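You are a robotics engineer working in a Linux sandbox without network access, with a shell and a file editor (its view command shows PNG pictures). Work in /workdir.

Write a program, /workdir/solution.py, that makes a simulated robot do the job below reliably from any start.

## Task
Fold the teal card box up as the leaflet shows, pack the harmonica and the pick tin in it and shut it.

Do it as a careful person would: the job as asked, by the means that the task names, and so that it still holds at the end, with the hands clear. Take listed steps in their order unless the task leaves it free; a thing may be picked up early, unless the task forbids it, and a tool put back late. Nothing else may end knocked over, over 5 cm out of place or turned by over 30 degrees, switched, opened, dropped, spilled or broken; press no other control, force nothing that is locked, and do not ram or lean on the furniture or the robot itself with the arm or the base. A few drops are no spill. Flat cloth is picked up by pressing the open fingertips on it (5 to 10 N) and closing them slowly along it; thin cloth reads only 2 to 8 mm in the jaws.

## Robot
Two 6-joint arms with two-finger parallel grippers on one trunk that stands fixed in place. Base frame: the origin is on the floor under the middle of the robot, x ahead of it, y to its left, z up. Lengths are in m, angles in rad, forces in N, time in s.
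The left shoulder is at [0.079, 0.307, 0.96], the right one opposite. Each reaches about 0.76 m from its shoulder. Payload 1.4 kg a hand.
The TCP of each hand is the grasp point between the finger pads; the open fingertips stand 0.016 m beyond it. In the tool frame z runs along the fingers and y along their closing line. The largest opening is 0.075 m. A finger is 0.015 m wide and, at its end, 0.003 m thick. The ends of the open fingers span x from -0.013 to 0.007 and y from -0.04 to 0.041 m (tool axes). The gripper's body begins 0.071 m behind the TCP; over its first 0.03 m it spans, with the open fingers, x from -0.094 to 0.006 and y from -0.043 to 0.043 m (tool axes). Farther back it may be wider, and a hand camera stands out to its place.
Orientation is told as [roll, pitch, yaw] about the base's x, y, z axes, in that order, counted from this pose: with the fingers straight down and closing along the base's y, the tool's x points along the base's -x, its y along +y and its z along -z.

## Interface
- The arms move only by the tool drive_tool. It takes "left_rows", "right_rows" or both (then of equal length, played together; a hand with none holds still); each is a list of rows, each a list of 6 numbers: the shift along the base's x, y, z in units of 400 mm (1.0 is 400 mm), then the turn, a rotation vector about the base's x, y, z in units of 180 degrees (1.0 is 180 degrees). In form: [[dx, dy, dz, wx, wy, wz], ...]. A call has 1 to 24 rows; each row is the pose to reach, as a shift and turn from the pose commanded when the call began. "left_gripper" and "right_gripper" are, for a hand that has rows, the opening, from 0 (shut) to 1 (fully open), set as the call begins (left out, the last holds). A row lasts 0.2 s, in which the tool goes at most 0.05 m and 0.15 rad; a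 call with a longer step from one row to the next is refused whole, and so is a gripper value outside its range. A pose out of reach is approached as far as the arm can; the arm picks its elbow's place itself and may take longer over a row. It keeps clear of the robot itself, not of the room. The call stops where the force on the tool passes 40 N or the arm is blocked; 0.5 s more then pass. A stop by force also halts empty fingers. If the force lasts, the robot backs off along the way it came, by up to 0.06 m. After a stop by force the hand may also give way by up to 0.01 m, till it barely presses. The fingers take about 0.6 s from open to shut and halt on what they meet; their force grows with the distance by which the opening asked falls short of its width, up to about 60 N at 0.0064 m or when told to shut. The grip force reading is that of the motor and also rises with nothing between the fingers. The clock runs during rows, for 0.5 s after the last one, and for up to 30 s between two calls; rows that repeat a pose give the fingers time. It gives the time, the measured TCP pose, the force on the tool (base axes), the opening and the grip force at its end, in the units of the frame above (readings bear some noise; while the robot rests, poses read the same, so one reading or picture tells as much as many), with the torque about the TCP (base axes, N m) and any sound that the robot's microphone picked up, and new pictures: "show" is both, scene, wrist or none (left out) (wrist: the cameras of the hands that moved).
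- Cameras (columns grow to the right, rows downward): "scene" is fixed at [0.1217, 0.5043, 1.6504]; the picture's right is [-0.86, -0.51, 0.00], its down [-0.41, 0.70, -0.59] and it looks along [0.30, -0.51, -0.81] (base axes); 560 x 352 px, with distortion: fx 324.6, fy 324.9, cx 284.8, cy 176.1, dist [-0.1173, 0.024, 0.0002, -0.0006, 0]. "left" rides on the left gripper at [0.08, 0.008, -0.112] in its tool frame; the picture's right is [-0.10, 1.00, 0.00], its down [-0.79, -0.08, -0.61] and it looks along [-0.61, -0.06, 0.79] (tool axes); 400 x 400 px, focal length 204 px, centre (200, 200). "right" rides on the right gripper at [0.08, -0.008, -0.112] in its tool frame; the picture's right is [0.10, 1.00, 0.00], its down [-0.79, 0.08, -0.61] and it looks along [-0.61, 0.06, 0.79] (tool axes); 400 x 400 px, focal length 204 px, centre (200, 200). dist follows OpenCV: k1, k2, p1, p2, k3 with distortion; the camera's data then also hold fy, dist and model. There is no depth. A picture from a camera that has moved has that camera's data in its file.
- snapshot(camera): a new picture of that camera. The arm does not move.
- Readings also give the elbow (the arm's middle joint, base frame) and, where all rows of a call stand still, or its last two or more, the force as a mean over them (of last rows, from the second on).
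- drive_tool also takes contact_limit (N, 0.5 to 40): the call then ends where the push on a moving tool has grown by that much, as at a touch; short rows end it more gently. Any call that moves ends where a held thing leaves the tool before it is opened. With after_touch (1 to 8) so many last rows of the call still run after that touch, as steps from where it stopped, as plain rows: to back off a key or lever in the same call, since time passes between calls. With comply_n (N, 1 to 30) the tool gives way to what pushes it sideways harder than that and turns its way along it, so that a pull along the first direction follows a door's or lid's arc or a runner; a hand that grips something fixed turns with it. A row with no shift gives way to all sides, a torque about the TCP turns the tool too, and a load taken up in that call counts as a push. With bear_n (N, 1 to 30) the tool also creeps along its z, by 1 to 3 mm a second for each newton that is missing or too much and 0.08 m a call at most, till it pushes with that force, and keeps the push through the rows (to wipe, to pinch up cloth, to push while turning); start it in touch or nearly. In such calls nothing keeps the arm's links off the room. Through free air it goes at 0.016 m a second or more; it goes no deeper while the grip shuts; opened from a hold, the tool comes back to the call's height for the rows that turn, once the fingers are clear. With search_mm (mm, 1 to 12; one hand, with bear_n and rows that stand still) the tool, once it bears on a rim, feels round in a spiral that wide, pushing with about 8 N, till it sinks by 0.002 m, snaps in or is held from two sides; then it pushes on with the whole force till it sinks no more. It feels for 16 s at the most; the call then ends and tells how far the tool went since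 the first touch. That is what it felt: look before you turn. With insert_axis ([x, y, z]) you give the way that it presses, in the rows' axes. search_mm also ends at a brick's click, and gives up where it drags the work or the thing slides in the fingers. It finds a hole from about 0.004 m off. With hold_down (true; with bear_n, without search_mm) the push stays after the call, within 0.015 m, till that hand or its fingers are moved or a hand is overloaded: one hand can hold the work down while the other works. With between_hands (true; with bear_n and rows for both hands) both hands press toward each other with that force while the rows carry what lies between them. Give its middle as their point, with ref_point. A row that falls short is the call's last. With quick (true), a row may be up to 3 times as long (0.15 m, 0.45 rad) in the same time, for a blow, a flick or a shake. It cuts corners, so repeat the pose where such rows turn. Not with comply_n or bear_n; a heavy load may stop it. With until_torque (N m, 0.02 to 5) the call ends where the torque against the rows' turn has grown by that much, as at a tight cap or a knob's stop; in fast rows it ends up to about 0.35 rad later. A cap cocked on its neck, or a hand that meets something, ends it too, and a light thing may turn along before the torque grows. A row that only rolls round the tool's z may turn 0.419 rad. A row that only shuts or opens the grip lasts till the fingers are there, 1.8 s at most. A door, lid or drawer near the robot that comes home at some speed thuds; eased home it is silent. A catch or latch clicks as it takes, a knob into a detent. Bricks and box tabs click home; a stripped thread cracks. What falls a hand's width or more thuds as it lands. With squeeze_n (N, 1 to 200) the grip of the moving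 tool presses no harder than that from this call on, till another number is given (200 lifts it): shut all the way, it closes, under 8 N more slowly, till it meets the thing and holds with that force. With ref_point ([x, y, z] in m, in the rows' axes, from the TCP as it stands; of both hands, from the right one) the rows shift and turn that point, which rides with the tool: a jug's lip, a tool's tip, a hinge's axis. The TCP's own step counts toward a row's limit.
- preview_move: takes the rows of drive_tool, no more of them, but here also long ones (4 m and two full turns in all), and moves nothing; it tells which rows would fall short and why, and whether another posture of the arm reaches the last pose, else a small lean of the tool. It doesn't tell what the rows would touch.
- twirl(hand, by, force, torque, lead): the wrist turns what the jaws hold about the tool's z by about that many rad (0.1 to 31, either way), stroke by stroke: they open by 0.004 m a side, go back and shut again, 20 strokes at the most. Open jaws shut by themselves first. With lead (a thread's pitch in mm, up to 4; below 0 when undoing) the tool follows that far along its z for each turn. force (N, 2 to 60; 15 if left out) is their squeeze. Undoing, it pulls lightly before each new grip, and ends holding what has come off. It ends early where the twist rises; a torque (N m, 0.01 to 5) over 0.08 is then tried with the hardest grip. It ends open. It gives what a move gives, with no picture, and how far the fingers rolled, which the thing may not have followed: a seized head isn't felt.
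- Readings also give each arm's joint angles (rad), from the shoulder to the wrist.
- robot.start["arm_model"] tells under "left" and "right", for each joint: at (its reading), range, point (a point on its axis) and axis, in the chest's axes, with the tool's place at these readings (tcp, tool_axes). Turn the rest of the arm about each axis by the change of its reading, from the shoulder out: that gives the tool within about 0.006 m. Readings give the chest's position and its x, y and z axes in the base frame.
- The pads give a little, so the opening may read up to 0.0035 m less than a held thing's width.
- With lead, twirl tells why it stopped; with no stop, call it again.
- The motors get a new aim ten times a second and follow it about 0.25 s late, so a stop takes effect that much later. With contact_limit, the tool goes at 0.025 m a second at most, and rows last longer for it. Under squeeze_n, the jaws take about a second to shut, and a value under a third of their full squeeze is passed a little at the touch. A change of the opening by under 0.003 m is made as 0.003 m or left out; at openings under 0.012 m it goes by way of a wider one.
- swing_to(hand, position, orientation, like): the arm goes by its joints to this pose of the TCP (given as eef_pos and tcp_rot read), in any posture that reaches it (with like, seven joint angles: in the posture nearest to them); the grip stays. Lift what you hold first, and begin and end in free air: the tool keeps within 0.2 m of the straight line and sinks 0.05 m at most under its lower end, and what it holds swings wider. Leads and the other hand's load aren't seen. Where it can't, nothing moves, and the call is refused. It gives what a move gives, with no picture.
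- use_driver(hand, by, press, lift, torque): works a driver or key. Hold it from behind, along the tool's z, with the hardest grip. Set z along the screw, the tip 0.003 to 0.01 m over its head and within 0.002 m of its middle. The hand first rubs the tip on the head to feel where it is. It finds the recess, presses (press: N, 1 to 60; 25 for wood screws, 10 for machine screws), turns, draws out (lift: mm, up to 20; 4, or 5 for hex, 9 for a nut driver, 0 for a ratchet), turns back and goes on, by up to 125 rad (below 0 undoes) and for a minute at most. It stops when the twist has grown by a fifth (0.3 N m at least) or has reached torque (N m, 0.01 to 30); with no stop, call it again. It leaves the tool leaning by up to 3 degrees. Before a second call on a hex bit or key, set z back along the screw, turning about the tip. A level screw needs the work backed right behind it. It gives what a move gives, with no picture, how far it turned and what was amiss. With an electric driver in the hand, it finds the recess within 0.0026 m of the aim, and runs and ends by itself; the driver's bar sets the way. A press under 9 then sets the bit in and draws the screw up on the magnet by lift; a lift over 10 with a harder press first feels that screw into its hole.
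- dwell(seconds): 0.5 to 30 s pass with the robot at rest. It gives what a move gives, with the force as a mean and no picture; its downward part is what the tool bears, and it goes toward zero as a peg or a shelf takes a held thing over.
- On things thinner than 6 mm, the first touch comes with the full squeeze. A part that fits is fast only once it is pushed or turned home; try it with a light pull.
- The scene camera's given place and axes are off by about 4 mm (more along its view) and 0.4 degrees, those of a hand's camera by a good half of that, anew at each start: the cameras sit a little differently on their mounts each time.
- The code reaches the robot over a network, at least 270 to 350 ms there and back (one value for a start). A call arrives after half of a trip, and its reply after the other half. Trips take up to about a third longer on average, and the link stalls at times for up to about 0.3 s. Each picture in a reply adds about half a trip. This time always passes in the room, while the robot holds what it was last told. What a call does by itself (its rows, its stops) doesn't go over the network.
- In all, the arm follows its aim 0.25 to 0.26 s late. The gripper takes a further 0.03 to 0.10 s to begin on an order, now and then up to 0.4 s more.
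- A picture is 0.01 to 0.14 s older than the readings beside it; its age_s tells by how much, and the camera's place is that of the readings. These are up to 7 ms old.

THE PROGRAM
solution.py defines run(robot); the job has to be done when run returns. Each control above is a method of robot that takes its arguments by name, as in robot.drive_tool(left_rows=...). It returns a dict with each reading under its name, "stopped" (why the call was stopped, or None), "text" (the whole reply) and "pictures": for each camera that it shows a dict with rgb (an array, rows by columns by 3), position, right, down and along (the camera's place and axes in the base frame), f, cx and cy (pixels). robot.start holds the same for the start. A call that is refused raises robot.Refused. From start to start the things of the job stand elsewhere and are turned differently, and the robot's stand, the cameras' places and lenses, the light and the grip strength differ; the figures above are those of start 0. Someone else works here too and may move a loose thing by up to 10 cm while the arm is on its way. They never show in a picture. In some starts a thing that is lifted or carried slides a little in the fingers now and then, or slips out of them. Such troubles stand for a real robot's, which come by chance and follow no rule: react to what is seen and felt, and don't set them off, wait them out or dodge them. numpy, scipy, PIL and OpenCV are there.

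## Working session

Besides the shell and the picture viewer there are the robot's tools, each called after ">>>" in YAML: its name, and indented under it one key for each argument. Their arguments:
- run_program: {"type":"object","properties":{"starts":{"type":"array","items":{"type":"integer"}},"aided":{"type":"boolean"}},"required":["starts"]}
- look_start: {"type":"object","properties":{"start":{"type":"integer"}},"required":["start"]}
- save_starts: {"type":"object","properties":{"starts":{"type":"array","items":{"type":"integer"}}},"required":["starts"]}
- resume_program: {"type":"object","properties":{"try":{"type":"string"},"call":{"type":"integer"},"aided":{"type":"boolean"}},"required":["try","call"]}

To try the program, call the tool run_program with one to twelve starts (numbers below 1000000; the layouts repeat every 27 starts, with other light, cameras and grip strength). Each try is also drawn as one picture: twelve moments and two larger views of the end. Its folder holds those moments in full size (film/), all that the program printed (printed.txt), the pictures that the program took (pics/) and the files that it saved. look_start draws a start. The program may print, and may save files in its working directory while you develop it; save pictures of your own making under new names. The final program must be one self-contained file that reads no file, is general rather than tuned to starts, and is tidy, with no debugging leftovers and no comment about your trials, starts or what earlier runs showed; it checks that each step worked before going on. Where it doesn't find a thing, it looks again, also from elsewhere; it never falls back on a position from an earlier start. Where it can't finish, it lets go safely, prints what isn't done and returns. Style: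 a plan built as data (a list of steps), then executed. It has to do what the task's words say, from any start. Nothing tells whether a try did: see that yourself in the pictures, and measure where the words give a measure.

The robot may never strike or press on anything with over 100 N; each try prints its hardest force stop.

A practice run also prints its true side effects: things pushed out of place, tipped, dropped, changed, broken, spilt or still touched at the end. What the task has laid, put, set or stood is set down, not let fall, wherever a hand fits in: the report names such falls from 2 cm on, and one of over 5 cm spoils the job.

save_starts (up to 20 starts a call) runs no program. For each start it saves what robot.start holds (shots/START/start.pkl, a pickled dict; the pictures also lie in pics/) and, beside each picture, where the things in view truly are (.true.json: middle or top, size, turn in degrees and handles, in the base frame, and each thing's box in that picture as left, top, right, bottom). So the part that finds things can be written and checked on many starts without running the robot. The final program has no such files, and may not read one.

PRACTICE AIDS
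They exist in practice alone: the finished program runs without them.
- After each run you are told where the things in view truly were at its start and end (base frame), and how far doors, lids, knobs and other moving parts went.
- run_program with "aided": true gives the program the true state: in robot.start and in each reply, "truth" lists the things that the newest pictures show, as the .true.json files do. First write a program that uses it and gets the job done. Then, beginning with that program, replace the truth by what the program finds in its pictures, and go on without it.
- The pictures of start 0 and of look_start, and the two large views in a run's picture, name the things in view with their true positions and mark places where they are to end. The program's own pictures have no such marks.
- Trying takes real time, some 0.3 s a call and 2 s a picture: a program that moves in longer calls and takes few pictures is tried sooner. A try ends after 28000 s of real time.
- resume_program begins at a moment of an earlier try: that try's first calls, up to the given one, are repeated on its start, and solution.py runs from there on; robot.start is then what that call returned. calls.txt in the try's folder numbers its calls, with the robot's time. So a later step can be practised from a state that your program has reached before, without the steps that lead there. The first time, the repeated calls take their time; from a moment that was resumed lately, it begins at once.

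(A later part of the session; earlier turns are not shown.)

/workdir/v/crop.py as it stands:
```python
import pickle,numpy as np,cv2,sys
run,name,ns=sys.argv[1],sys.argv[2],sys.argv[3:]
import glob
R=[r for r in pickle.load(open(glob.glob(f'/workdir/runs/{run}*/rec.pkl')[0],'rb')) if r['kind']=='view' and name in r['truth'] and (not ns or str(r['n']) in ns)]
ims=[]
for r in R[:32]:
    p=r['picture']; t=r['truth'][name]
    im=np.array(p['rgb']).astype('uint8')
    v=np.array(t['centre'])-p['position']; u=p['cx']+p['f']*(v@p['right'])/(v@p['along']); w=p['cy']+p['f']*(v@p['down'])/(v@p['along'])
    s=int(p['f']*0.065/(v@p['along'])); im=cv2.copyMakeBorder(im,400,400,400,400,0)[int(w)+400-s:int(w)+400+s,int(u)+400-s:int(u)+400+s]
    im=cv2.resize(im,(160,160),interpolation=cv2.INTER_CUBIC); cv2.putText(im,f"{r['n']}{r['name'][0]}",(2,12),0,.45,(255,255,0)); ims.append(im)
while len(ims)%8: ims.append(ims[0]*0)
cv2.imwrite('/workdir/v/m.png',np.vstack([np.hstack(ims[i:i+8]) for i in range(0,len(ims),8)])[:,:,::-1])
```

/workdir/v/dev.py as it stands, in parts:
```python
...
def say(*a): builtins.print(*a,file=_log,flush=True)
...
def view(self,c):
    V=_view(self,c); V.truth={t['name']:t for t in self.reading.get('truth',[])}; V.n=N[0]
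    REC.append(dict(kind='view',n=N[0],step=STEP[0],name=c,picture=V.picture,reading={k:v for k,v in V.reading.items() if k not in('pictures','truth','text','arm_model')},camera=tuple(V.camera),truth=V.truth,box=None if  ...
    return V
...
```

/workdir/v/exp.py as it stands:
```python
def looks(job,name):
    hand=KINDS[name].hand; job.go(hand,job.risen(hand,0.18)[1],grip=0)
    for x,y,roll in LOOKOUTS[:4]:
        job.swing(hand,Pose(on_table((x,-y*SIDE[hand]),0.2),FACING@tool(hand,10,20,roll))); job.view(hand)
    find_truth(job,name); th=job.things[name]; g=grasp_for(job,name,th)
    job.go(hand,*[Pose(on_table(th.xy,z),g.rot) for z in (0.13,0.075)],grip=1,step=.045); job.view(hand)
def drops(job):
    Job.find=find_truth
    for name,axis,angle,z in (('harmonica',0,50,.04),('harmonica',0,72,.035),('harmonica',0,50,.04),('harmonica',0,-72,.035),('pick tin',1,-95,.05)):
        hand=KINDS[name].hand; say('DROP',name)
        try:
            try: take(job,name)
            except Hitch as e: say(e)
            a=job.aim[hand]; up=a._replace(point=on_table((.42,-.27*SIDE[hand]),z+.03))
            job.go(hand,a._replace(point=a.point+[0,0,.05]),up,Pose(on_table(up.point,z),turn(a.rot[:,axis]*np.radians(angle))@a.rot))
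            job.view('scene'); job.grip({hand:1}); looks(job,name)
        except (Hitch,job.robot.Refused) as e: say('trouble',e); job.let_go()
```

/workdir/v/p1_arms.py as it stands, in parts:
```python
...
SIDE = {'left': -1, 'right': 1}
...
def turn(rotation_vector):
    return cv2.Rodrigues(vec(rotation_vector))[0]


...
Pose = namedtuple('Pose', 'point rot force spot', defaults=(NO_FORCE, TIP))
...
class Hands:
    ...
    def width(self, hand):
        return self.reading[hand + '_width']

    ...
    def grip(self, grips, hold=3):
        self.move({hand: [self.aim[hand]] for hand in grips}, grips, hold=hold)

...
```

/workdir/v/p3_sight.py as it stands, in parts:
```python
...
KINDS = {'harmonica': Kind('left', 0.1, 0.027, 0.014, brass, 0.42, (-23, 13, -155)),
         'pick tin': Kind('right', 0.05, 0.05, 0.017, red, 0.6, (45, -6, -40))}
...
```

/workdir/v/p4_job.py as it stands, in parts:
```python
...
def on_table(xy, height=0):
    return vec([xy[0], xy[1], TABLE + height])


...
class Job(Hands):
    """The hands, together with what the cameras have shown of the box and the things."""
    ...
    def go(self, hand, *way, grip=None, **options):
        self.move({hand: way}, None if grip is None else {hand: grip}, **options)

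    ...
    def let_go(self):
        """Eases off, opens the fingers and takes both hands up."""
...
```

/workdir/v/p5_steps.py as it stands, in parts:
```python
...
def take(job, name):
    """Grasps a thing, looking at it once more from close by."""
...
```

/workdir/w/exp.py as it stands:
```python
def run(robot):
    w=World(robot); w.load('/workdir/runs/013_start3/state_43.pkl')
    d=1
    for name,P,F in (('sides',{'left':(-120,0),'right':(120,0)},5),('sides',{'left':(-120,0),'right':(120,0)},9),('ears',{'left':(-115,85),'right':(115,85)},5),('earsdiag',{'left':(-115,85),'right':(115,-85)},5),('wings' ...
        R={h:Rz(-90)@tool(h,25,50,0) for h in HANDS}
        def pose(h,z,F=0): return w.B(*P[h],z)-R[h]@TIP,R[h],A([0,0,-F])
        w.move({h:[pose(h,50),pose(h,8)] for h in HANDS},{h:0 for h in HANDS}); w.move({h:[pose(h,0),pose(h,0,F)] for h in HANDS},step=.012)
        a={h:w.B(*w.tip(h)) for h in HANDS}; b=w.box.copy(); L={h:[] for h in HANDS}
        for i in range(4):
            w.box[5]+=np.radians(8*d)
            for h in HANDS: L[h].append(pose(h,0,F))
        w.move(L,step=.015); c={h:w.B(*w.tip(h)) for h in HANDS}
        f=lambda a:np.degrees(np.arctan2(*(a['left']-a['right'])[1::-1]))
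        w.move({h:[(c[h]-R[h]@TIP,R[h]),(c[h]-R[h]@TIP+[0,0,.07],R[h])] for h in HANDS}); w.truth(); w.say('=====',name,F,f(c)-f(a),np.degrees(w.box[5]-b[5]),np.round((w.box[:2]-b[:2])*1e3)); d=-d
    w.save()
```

View /workdir/v/m.png

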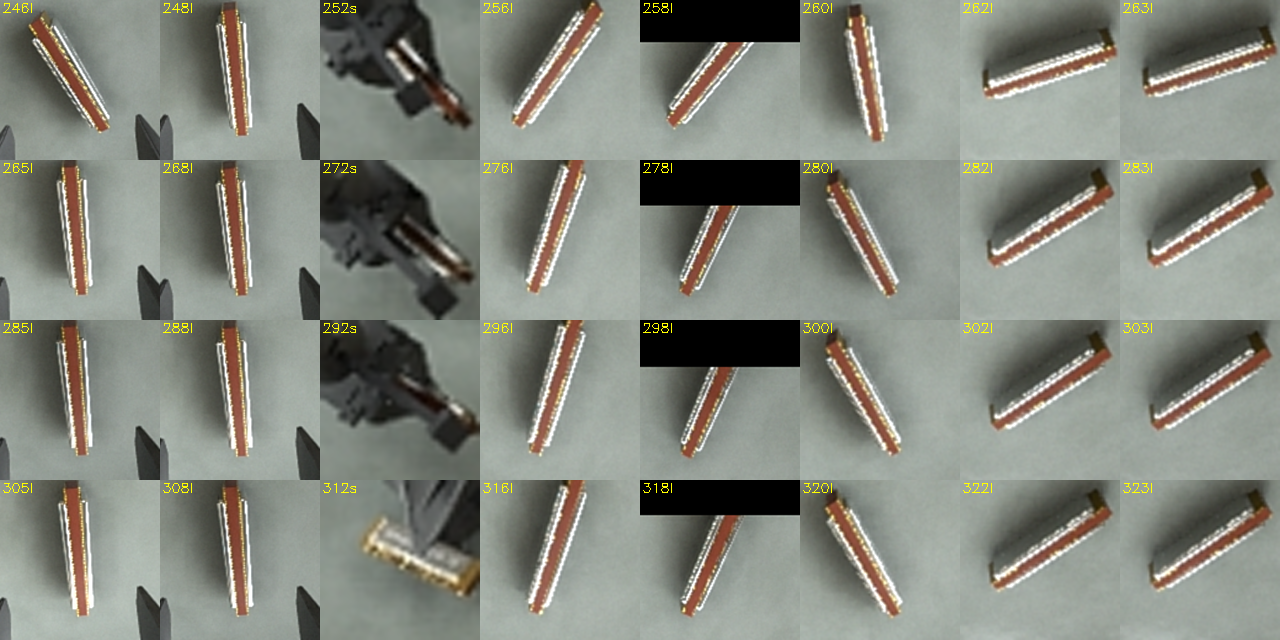

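```bash
cd /workdir; python3 - <<'E'
s=open('v/exp.py').read(); s=s[:s.index('def drops')]+'''def drops(job):
    Job.find=find_truth
    for name,axis,angle,z in (('harmonica',0,72,.026),)*2+(('pick tin',1,-80,.03),)*2:
        hand=KINDS[name].hand; say('DROP',name)
        try:
            try: take(job,name)
            except Hitch as e: say(e)
            a=job.aim[hand]; up=a._replace(point=on_table((.42,-.25*SIDE[hand]),z+.04)); rot=turn(a.rot[:,axis]*np.radians(angle))@a.rot
            job.go(hand,a._replace(point=a.point+[0,0,.05]),up,Pose(up.point,rot),Pose(on_table(up.point,z),rot),hold=2)
            job.view('scene'); job.grip({hand:job.width(hand)/.075+.12}); job.go(hand,Pose(on_table(up.point,z+.005)-rot[:,2]*.05,rot)); looks(job,name)
        except (Hitch,job.robot.Refused) as e: say('trouble',e); job.let_go()
'''
open('v/exp.py','w').write(s)
E
v/mk "resume='auto',only=drops,check=False"
```

```text
(no output)
```

>>> resume_program:
  try: "086_start35"
  call: 243
  aided: true

```text
start 35: the program ran to its end; ended at 621 s after 89 calls; force stops 0; side effects: none; picture: runs/090_start35/film.png
truly, at the start (base frame, m): teal card box middle [0.469, 0.039, 0.751], turned -118.0 degrees; harmonica middle [0.46, 0.296, 0.76], turned 103.0 degrees; teal card box inside top [0.471, 0.038, 0.753], turned -118.0 degrees; pick tin middle [0.468, -0.205, 0.759], turned -104.0 degrees; teal card box inner wall middle [0.352, 0.102, 0.751], turned to -0.0 degrees (shut 90.0, open 0.0); teal card box left front ear middle [0.449, 0.175, 0.751], turned to -0.0 degrees (shut 90.0, open 0.0); teal card box wall top middle [0.375, 0.09, 0.751], turned to -0.0 degrees (shut 90.0, open 0.0); teal card box front wall middle [0.399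, 0.077, 0.751], turned to -0.0 degrees (shut 90.0, open 0.0); teal card box left side middle [0.522, 0.136, 0.751], turned to -0.0 degrees (shut 90.0, open 0.0); teal card box right front ear middle [0.344, -0.019, 0.751], turned to -0.0 degrees (shut 90.0, open 0.0); teal card box left back ear middle [0.592, 0.097, 0.751], turned to 0.0 degrees (shut 90.0, open 0.0); teal card box right side middle [0.417, -0.058, 0.751], turned to -0.0 degrees (shut 90.0, open 0.0); teal card box back wall middle [0.54, 0.001, 0.751], turned to -0.0 degrees (shut 90.0, open 0.0); red plug middle [0.612, -0.433, 0.757], turned 90.0 degrees; teal card box right back ear middle [0.487, -0.096, 0.751], turned to 0.0 degrees (shut 90.0, open 0.0); green plug middle [0.612, -0.474, 0.757], turned 90.0 degrees
truly, at the end (base frame, m): teal card box middle [0.363, -0.001, 0.751], turned -90.0 degrees; harmonica middle [0.412, 0.244, 0.76], turned 159.0 degrees; teal card box inside top [0.365, -0.001, 0.753], turned -90.0 degrees; pick tin middle [0.444, -0.244, 0.759], turned -120.0 degrees; teal card box right lid wing middle [0.51, -0.081, 0.801], turned to 93.0 degrees (shut 90.0, open 0.0); teal card box right side middle [0.364, -0.088, 0.775], turned to 89.2 degrees (shut 90.0, open 0.0); teal card box right back ear middle [0.419, -0.061, 0.775], turned to 84.3 degrees (shut 90.0, open 0.0); red plug middle [0.612, -0.391, 0.757], turned 90.0 degrees; teal card box back wall middle [0.442, 0.0, 0.76], turned to 19.8 degrees (shut 90.0, open 0.0); teal card box lid middle [0.513, 0.0, 0.785], turned to -0.5 degrees (shut 90.0, open 0.0); red plug middle [0.612, -0.433, 0.757], turned 90.0 degrees; teal card box lid flap middle [0.579, 0.001, 0.808], turned to 1.3 degrees (shut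 90.0, open 0.0); teal card box wall top middle [0.309, -0.001, 0.799], turned to 87.3 degrees (shut 90.0, open 0.0); teal card box front wall middle [0.306, -0.001, 0.775], turned to 89.4 degrees (shut 90.0, open 0.0); green plug middle [0.612, -0.474, 0.757], turned 90.0 degrees; teal card box left side middle [0.362, 0.086, 0.775], turned to 89.2 degrees (shut 90.0, open 0.0)
truly, parts that move: teal card box inner wall turns from 90 (shut) to 0 (open) degrees: -0 at the start, -0 to 91.8 on the way, 91.8 at the end; teal card box left front ear turns from 90 (shut) to 0 (open) degrees: -0 at the start, -0 to -0 on the way, -0 at the end; teal card box wall top turns from 90 (shut) to 0 (open) degrees: -0 at the start, -0 to 87.3 on the way, 87.3 at the end; teal card box front wall turns from 90 (shut) to 0 (open) degrees: -0 at the start, -0 to 89.4 on the way, 89.4 at the end; teal card box left side turns from 90 (shut) to 0 (open) degrees: -0 at the start, -0 to 89.2 on the way, 89.2 at the end; teal card box right front ear turns from 90 (shut) to 0 (open) degrees: -0 at the start, -0 to -0 on the way, -0 at the end; teal card box left back ear turns from 90 (shut) to 0 (open) degrees: 0 at the start, 0 to 85.6 on the way, 85.6 at the end; teal card box right side turns from 90 (shut) to 0 (open) degrees: -0 at the start, -0 to 89.2 on the way, 89.2 at the end
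```

```bash
cd /workdir; v/L 090 'DROP|ITEM|trouble|missed|Error' 120 | uniq;  python3 v/crop.py 090 harmonica; cp v/m.png v/m1.png; python3 v/crop.py 090 'pick tin'; python3 -c "
import cv2,numpy as np
a,b=cv2.imread('v/m1.png'),cv2.imread('v/m.png'); cv2.imwrite('v/m.png',cv2.resize(np.vstack([a[:480],b[-480:]]),None,fx=.75,fy=.75,interpolation=cv2.INTER_AREA))"
```

```text
##### /workdir/runs/090_start35
DROP harmonica
   ITEM harmonica [0.459, 0.307, 0.764] 129.0 90 in box -300,106,14
the fingers missed the harmonica
   ITEM harmonica [0.404, 0.229, 0.76] 140.0 0 in box -224,49,10
DROP harmonica
   ITEM harmonica [0.404, 0.229, 0.76] 140.0 0 in box -224,49,10
   ITEM harmonica [0.412, 0.244, 0.76] 159.0 0 in box -238,57,10
DROP pick tin
   ITEM pick tin [0.445, -0.279, 0.759] -117.0 0 in box 285,80,9
   ITEM pick tin [0.447, -0.258, 0.759] 179.0 0 in box 264,82,9
DROP pick tin
   ITEM pick tin [0.447, -0.258, 0.759] 179.0 0 in box 264,82,9
   ITEM pick tin [0.444, -0.244, 0.759] -120.0 0 in box 250,80,9
```

View /workdir/v/m.png

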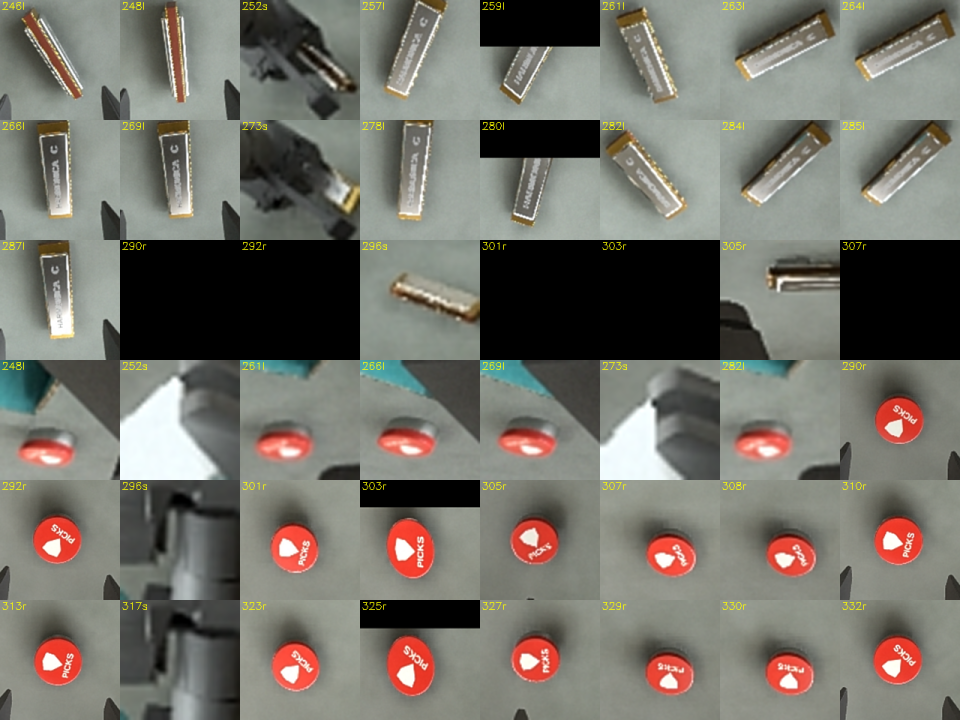

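```bash
cd /workdir; ls; ls v; wc -l v/p*.py v/dev.py; cat v/mk
```

```text
__pycache__
pics
runs
shots
solution.py
start0
v
w
L
S
crop.py
dev.py
exp.py
lid.py
m.png
m1.png
mk
off.py
p1_arms.py
p2_card.py
p3_sight.py
p4_job.py
p5_steps.py
p6_plan.py
pm.py
t1.py
t2.py
t3.py
t4.py
t5.py
t6.py
t7.py
  299 v/p1_arms.py
  108 v/p2_card.py
  296 v/p3_sight.py
  191 v/p4_job.py
  565 v/p5_steps.py
   89 v/p6_plan.py
   11 v/pm.py
  149 v/dev.py
 1708 total
#!/bin/bash
cd /workdir; cat v/p[1-6]_*.py v/dev.py > solution.py; [ -f v/exp.py ] && cat v/exp.py >> solution.py; echo "CFG.update($1)" >> solution.py; python3 -m py_compile solution.py
```

```bash
cd /workdir; cat v/p1_arms.py v/p2_card.py
```

```text
"""Folds the teal card box as its leaflet shows, packs the harmonica and the pick tin, and shuts it.

The box frame has its origin on the table under the middle of the box's base, X toward its right
side and Y toward its lid. The steps give their ways in that frame, in mm, degrees and N. All else
is in the robot's base frame, in m and rad.
"""
import re
from collections import namedtuple
from contextlib import suppress
from functools import partial

import cv2
import numpy as np
from scipy.ndimage import map_coordinates
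from scipy.optimize import least_squares
from scipy.spatial.transform import Rotation

TABLE = 0.75
HANDS = ('left', 'right')
SIDE = {'left': -1, 'right': 1}
OTHER = {'left': 'right', 'right': 'left'}


class Hitch(Exception):
    """A step could not be carried through."""


# ---------------------------------------------------------------- geometry

def vec(values):
    return np.array(values, float)


def norm(v):
    return np.linalg.norm(v, axis=-1)


def unit(v):
    v = vec(v)
    return v / (norm(v)[..., None] + 1e-12)


def cos_sin(degrees):
    return np.cos(np.radians(degrees)), np.sin(np.radians(degrees))


def wrap(angle, period=360):
    return (angle + period / 2) % period - period / 2


def turn(rotation_vector):
    return cv2.Rodrigues(vec(rotation_vector))[0]


def turn_of(rot):
    return Rotation.from_matrix(rot).as_rotvec()


def rot_x(degrees):
    return turn([np.radians(degrees), 0, 0])


def rot_y(degrees):
    return turn([0, np.radians(degrees), 0])


def rot_z(degrees):
    return turn([0, 0, np.radians(degrees)])


def leaning(toward, degrees):
    """The turn that tips the vertical toward a level direction."""
    return turn(unit([-toward[1], toward[0], 0]) * np.radians(degrees))


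# ---------------------------------------------------------------- arms

JOINTS = [0, 1, 3, 4, 5, 6]
STIFFNESS = vec([80, 75, 75, 10.5, 10.3, 10.3])  # N m per rad
EASY_POSTURE = vec([0, 0.3, 1.6, 1.2, 1.57, 0])
LEAST_ELBOW_BEND = 0.72
MAX_OPENING = 0.075
DOWN = np.diag([-1.0, 1, -1])
TIP = vec([-0.002, 0, 0.016])
NO_FORCE = np.zeros(3)

# `spot`, a point in the tool's axes, is to be at `point` and to push with `force`.
Pose = namedtuple('Pose', 'point rot force spot', defaults=(NO_FORCE, TIP))


def fingertip(opening):
    """The tip of one finger at an opening from 0 to 1, whose sign picks the finger."""
    return TIP + [0, opening * MAX_OPENING / 2, 0]


def about(pose, spot):
    """The same pose, told by another spot of the tool."""
    return pose._replace(point=pose.point + pose.rot @ (spot - pose.spot), spot=spot)


def between(a, b, share):
    a = about(a, b.spot)
    rot = turn(turn_of(b.rot @ a.rot.T) * share) @ a.rot
    return Pose(a.point + (b.point - a.point) * share, rot, a.force + (b.force - a.force) * share, b.spot)


def rows_needed(a, b, step, turn_step):
    push = norm(b.force - a.force)
    shift = max(norm(about(a, spot).point - about(b, spot).point) for spot in (b.spot, np.zeros(3)))
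    angle = norm(turn_of(b.rot @ a.rot.T))
    return max(1, int(np.ceil(max((shift + push * 0.004) / step, (angle + push * 0.02) / turn_step))))


def read_pose(reading, hand):
    rot = Rotation.from_euler('xyz', reading[hand + '_tcp_rot']).as_matrix() @ DOWN
    return Pose(vec(reading[hand + '_eef_pos']), rot, spot=np.zeros(3))


def read_joints(reading, hand):
    return vec(reading[hand + '_joint angles'])[JOINTS]


class Arm:
    """One arm's kinematics, and what calibration has found out about it."""

    def __init__(self, model, chest):
        self.at = vec(model['at'])[JOINTS]
        self.low, self.high = (vec(model['range'])[JOINTS] + [0.03, -0.03]).T
        self.low[2] = LEAST_ELBOW_BEND
        self.pivots = vec(model['point'])[JOINTS] + chest
        self.axes = unit(model['axis'])[JOINTS]
        self.tcp = vec(model['tcp']) + chest
        self.tool = Rotation.from_matrix(vec(model['tool_axes']).T).as_matrix()
        self.offset = np.zeros(6)  # true joint angles less their readings
        self.mount = np.zeros(3)  # the hand camera's true place less the given one

    def forward(self, joints, spot=np.zeros(3)):
        """The place of a spot of the tool, the tool's axes, and their Jacobian."""
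        rot, shift, axes, pivots = np.eye(3), np.zeros(3), [], []
        for axis, pivot, angle in zip(self.axes, self.pivots, joints - self.at):
            axes.append(rot @ axis)
            pivots.append(rot @ pivot + shift)
            local = turn(axis * angle)
            rot, shift = rot @ local, shift + rot @ (pivot - local @ pivot)
        point = rot @ (self.tcp + self.tool @ spot) + shift
        return point, rot @ self.tool, np.r_[np.cross(axes, point - vec(pivots)).T, vec(axes).T]

    def solve(self, pose, joints=EASY_POSTURE):
        """Joint readings for a true pose, and by how much they miss it. The turn gives way first."""
        weight = vec([1, 1, 1, 0.04, 0.04, 0.04])
        for _ in range(80):
            point, rot, jacobian = self.forward(joints + self.offset, pose.spot)
            error = np.r_[pose.point - point, turn_of(pose.rot @ rot.T)] * weight
            jacobian *= weight[:, None]
            for _ in range(3):
                step = np.linalg.solve(jacobian.T @ jacobian + 1e-5 * np.eye(6), jacobian.T @ error)
                blocked = ((joints <= self.low) & (step < 0)) | ((joints >= self.high) & (step > 0))
                if not blocked.any():
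                    break
                jacobian[:, blocked] = 0
            if abs(step).max() < 2e-4:
                break
            joints = np.clip(joints + step * min(1, 0.25 / abs(step).max()), self.low, self.high)
        return joints, norm(error)

    def commands(self, poses, joints):
        """The TCP poses to command for true poses: they lead the soft joints by the force wanted."""
        result = []
        for pose in poses:
            joints, _ = self.solve(pose, np.clip(joints, self.low, self.high))
            lead = self.forward(joints, pose.spot)[2][:3].T @ pose.force / STIFFNESS
            point, rot, _ = self.forward(np.clip(joints + lead, self.low, self.high))
            result.append(Pose(point, rot, spot=np.zeros(3)))
        return result

    def correction(self, joints, offset):
        """The turn and shift from where the hand is read to where it is."""
        (point, rot, _), (true_point, true_rot, _) = self.forward(joints), self.forward(joints + offset)
        change = true_rot @ rot.T
        return change, true_point - change @ point


class Hands:
    """Moves both hands along ways given by true poses."""

    def __init__(self, robot):
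        self.robot, self.reading = robot, robot.start
        chest = vec(robot.start['chest position'])
        self.arm = {hand: Arm(robot.start['arm_model'][hand], chest) for hand in HANDS}
        self.command = {hand: read_pose(self.reading, hand) for hand in HANDS}
        self.aim = dict(self.command)
        self.adrift = set(HANDS)  # hands whose commanded pose is not known exactly
        self.clicks = 0

    def call(self, control, **arguments):
        self.reading = {**self.reading, **getattr(self.robot, control)(**arguments)}
        self.clicks += sum(line.count('click') for line in self.reading['text'].split('\n') if 'heard' in line)
        return self.reading

    def width(self, hand):
        return self.reading[hand + '_width']

    def true_pose(self, hand, spot=TIP):
        arm, pose = self.arm[hand], read_pose(self.reading, hand)
        change, shift = arm.correction(read_joints(self.reading, hand), arm.offset)
        return about(pose._replace(point=change @ pose.point + shift, rot=change @ pose.rot), spot)

    def swing(self, hand, pose):
        """Goes to a pose through free air; tells whether the robot would."""
        command, = self.arm[hand].commands([pose], EASY_POSTURE)
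        angles = Rotation.from_matrix(command.rot @ DOWN).as_euler('xyz')
        try:
            self.call('swing_to', hand=hand, position=command.point.tolist(), orientation=angles.tolist())
        except self.robot.Refused:
            return False
        self.command[hand], self.aim[hand] = command, pose
        self.adrift.discard(hand)
        if self.reading['stopped']:
            self.lose_track()
        return not self.reading['stopped']

    def lose_track(self, hands=HANDS):
        self.command.update({hand: read_pose(self.reading, hand) for hand in hands})

    def move(self, ways, grips=None, step=0.03, hold=0, carrying=False):
        """Takes each hand straight from pose to pose of its way, the hands keeping pace."""
        rows = {hand: [] for hand in ways}
        for index in range(max(map(len, ways.values()))):
            goals = {hand: way[min(index, len(way) - 1)] for hand, way in ways.items()}
            count = max(rows_needed(self.aim[hand], goal, step, 0.135) for hand, goal in goals.items())
            for hand, goal in goals.items():
                rows[hand] += [between(self.aim[hand], goal, (k + 1) / count) for k in range(count)]
            self.aim.update(goals)
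        rows = {hand: poses + poses[-1:] * hold for hand, poses in rows.items()}
        options = {hand + '_gripper': float(opening) for hand, opening in (grips or {}).items()}
        rest = self.drive(rows, options)
        if rest and not carrying:
            rest = self.drive({hand: rows.get(hand, [self.aim[hand]] * rest)[-rest:] for hand in HANDS}, options)
        if rest:
            self.aim = {hand: self.true_pose(hand) for hand in HANDS}
            raise Hitch(self.reading['stopped'] or 'a hand could not get there')

    def drive(self, rows, options):
        """Sends rows of true poses; returns how many of them a stop has left undone."""
        commands = {hand: self.arm[hand].commands(poses, read_joints(self.reading, hand))
                    for hand, poses in rows.items()}
        total = len(next(iter(rows.values())))
        queue, last = [], dict(self.command)
        for index in range(total):
            count = max(rows_needed(last[hand], commands[hand][index], 0.049, 0.148) for hand in rows)
            for k in range(count):
                queue.append((index, {hand: between(last[hand], commands[hand][index], (k + 1) / count)
                                      for hand in rows}))
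            last = queue[-1][1]
        for first in range(0, len(queue), 23):
            batch = queue[first:first + 23]
            arguments = dict(options)
            for hand in rows:
                start = self.command[hand]
                arguments[hand + '_rows'] = [
                    np.r_[(row[hand].point - start.point) / 0.4, turn_of(row[hand].rot @ start.rot.T) / np.pi].tolist()
                    for _, row in batch]
            reply = self.call('drive_tool', **arguments)
            self.command.update(batch[-1][1])
            short = 'hand out of reach' in reply['text']
            if reply['stopped'] or short:
                self.lose_track(HANDS if reply['stopped'] else rows)
                self.adrift.update(rows if short else ())
                row = re.search(r'(?:stopped in|the arm can:) row (\d+)', reply['text'])
                return total - batch[min(int(row[1]), len(batch)) - 1 if row else 0][0]
        return 0

    def grip(self, grips, hold=3):
        self.move({hand: [self.aim[hand]] for hand in grips}, grips, hold=hold)

    def steer(self, directions, most=10, beyond=np.inf):
        """Pushes harder or softer along directions until the hands are level with their aims."""
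        for _ in range(4):
            ways = {}
            for hand, direction in directions.items():
                aim = self.aim[hand]
                short = (aim.point - self.true_pose(hand, aim.spot).point) @ direction
                if not -beyond < short < 0.0012:
                    along = direction @ self.arm[hand].forward(read_joints(self.reading, hand), aim.spot)[2][:3]
                    force = aim.force + direction * 0.9 * short / (along @ (along / STIFFNESS))
                    ways[hand] = [aim._replace(force=force * min(1, most / norm(force)))]
            if not ways:
                break
            self.move(ways, hold=1)

    def settle(self, *hands):
        """Lets the next move start from where the fingertips have got to."""
        for hand in hands:
            self.aim[hand] = about(self.aim[hand], TIP)._replace(point=self.true_pose(hand).point)

    def risen(self, hand, height=0.08):
        """The way that eases a hand's push and takes it straight up."""
        pose = about(self.aim[hand], TIP)._replace(force=NO_FORCE)
        return [pose, pose._replace(point=np.r_[pose.point[:2], max(pose.point[2], TABLE + height)])]


# ---------------------------------------------------------------- the card box

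THICKNESS = 0.0016
Panel = namedtuple('Panel', 'parent crease axis outline')


def mirrored(outline):
    return [(-x, y) for x, y in outline[::-1]]


def across(half):
    return half + mirrored(half)


SIDE_WALL = [(86.5, -53.3), (134, -53.3), (134, 53.3), (86.5, 53.3)]
FRONT_EAR = [(89, -53.3), (89, -111.6), (122.3, -111.6), (132.2, -92), (132.2, -53.3)]
BACK_EAR = [(89, 53.3), (131.8, 53.3), (131.8, 87.4), (122.1, 106.5), (89, 106.5)]
WING = [(82, 108), (90, 110), (99.5, 117.9), (109.4, 130.7), (120.8, 151.8), (120.8, 184.2), (82, 200.2)]
PANELS = {
    'base': Panel(None, (0, 0), (1, 0), across([(86.5, -56.5), (86.5, 56.7)])),
    'right side': Panel('base', (86.5, 0), (0, -1), SIDE_WALL),
    'left side': Panel('base', (-86.5, 0), (0, 1), mirrored(SIDE_WALL)),
    'right front ear': Panel('right side', (110, -53.3), (-1, 0), FRONT_EAR),
    'left front ear': Panel('left side', (-110, -53.3), (-1, 0), mirrored(FRONT_EAR)),
    'right back ear': Panel('right side', (110, 53.3), (1, 0), BACK_EAR),
    'left back ear': Panel('left side', (-110, 53.3), (1, 0), mirrored(BACK_EAR)),
    'front wall': Panel('base', (0, -56.5), (-1, 0), across([(87, -103.8), (87, -56.5)])),
    'wall top': Panel('front wall', (0, -103.8), (-1, 0), across([(84.5, -110.5), (84.5, -103.8)])),
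    'inner wall': Panel('wall top', (0, -110.5), (-1, 0), across([(81.5, -155.5), (84.4, -110.5)])),
    'back wall': Panel('base', (0, 56.7), (1, 0), across([(87, 56.7), (87, 103.6)])),
    'lid': Panel('back wall', (0, 103.6), (1, 0), across([(83, 103.6), (83, 206.8)])),
    'lid flap': Panel('lid', (0, 206.8), (1, 0), across([(77.3, 206.8), (65.6, 245.2)])),
    'right lid wing': Panel('lid', (82, 155), (0, -1), WING),
    'left lid wing': Panel('lid', (-82, 155), (0, 1), mirrored(WING)),
}
NAMES = list(PANELS)
BLANK_MIDDLE = vec([0, 0.044, 0])

# The box's state is a vector: x, y, yaw, and then the angle of each panel's crease.
SLOT = {name: 2 + index for index, name in enumerate(NAMES) if index}
LOCKED = {'left side': 89, 'right side': 89, 'left front ear': 90, 'right front ear': 90,
          'front wall': 89.5, 'wall top': 87, 'inner wall': 92}


def flat_blank(x, y, yaw):
    return np.r_[x, y, yaw, np.zeros(len(SLOT))]


def refolded(state, angles):
    state = state.copy()
    for panel, angle in angles.items():
        state[SLOT[panel]] = np.radians(angle)
    return state


def is_standing(state):
    """Whether the front wall stands upright, which it only does with the inner wall locked."""
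    return state[SLOT['front wall']] > np.radians(80)


def panel_frames(state):
    """The turn and shift of each panel from its place in the flat blank."""
    rots, shifts = [turn([0, 0, state[2]])], [vec([state[0], state[1], TABLE + THICKNESS / 2])]
    for name in NAMES[1:]:
        panel = PANELS[name]
        parent, crease = NAMES.index(panel.parent), vec([*panel.crease, 0]) / 1000
        local = turn(vec([*panel.axis, 0]) * state[SLOT[name]])
        rots.append(rots[parent] @ local)
        shifts.append(shifts[parent] + rots[parent] @ (crease - local @ crease))
    return vec(rots), vec(shifts)


def placed(frames, points, owners):
    return np.einsum('nij,nj->ni', frames[0][owners], points) + frames[1][owners]


def sample_edges():
    """Points along all panels' outlines, their outward normals, their panels, and the panels' bounds."""
    points, normals, owners, bounds = [], [], [], []
    for index, name in enumerate(NAMES):
        outline, lines = vec(PANELS[name].outline) / 1000, []
        for a, b in zip(outline, np.roll(outline, -1, 0)):
            normal = unit([b[1] - a[1], a[0] - b[0]])
            lines.append([*normal, normal @ a])
            for x, y in np.linspace(a, b, max(1, int(norm(b - a) / 0.004)) + 2)[1:-1]:
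                if name == 'inner wall' and normal[1] < -0.99:
                    y = -0.1574 if 0.032 < abs(x) < 0.064 else -0.1544  # the two tabs
                points.append([x, y, 0])
                normals.append([*normal, 0])
                owners.append(index)
        bounds.append(vec(lines))
    return vec(points), vec(normals), np.array(owners), bounds


EDGE, EDGE_NORMAL, EDGE_OWNER, BOUNDS = sample_edges()


def cast(frames, origin, rays):
    """The distance along each ray to each panel, infinite where it misses."""
    distances = np.full((len(rays), len(NAMES)), np.inf)
    for index, (rot, shift, bounds) in enumerate(zip(*frames, BOUNDS)):
        start, local = (origin - shift) @ rot, rays @ rot
        length = -start[2] / np.where(abs(local[:, 2]) < 1e-9, 1e-9, local[:, 2])
        inside = ((start[:2] + local[:, :2] * length[:, None]) @ bounds[:, :2].T < bounds[:, 2] + 3e-4).all(1)
        distances[inside & (length > 0), index] = length[inside & (length > 0)]
    return distances
```

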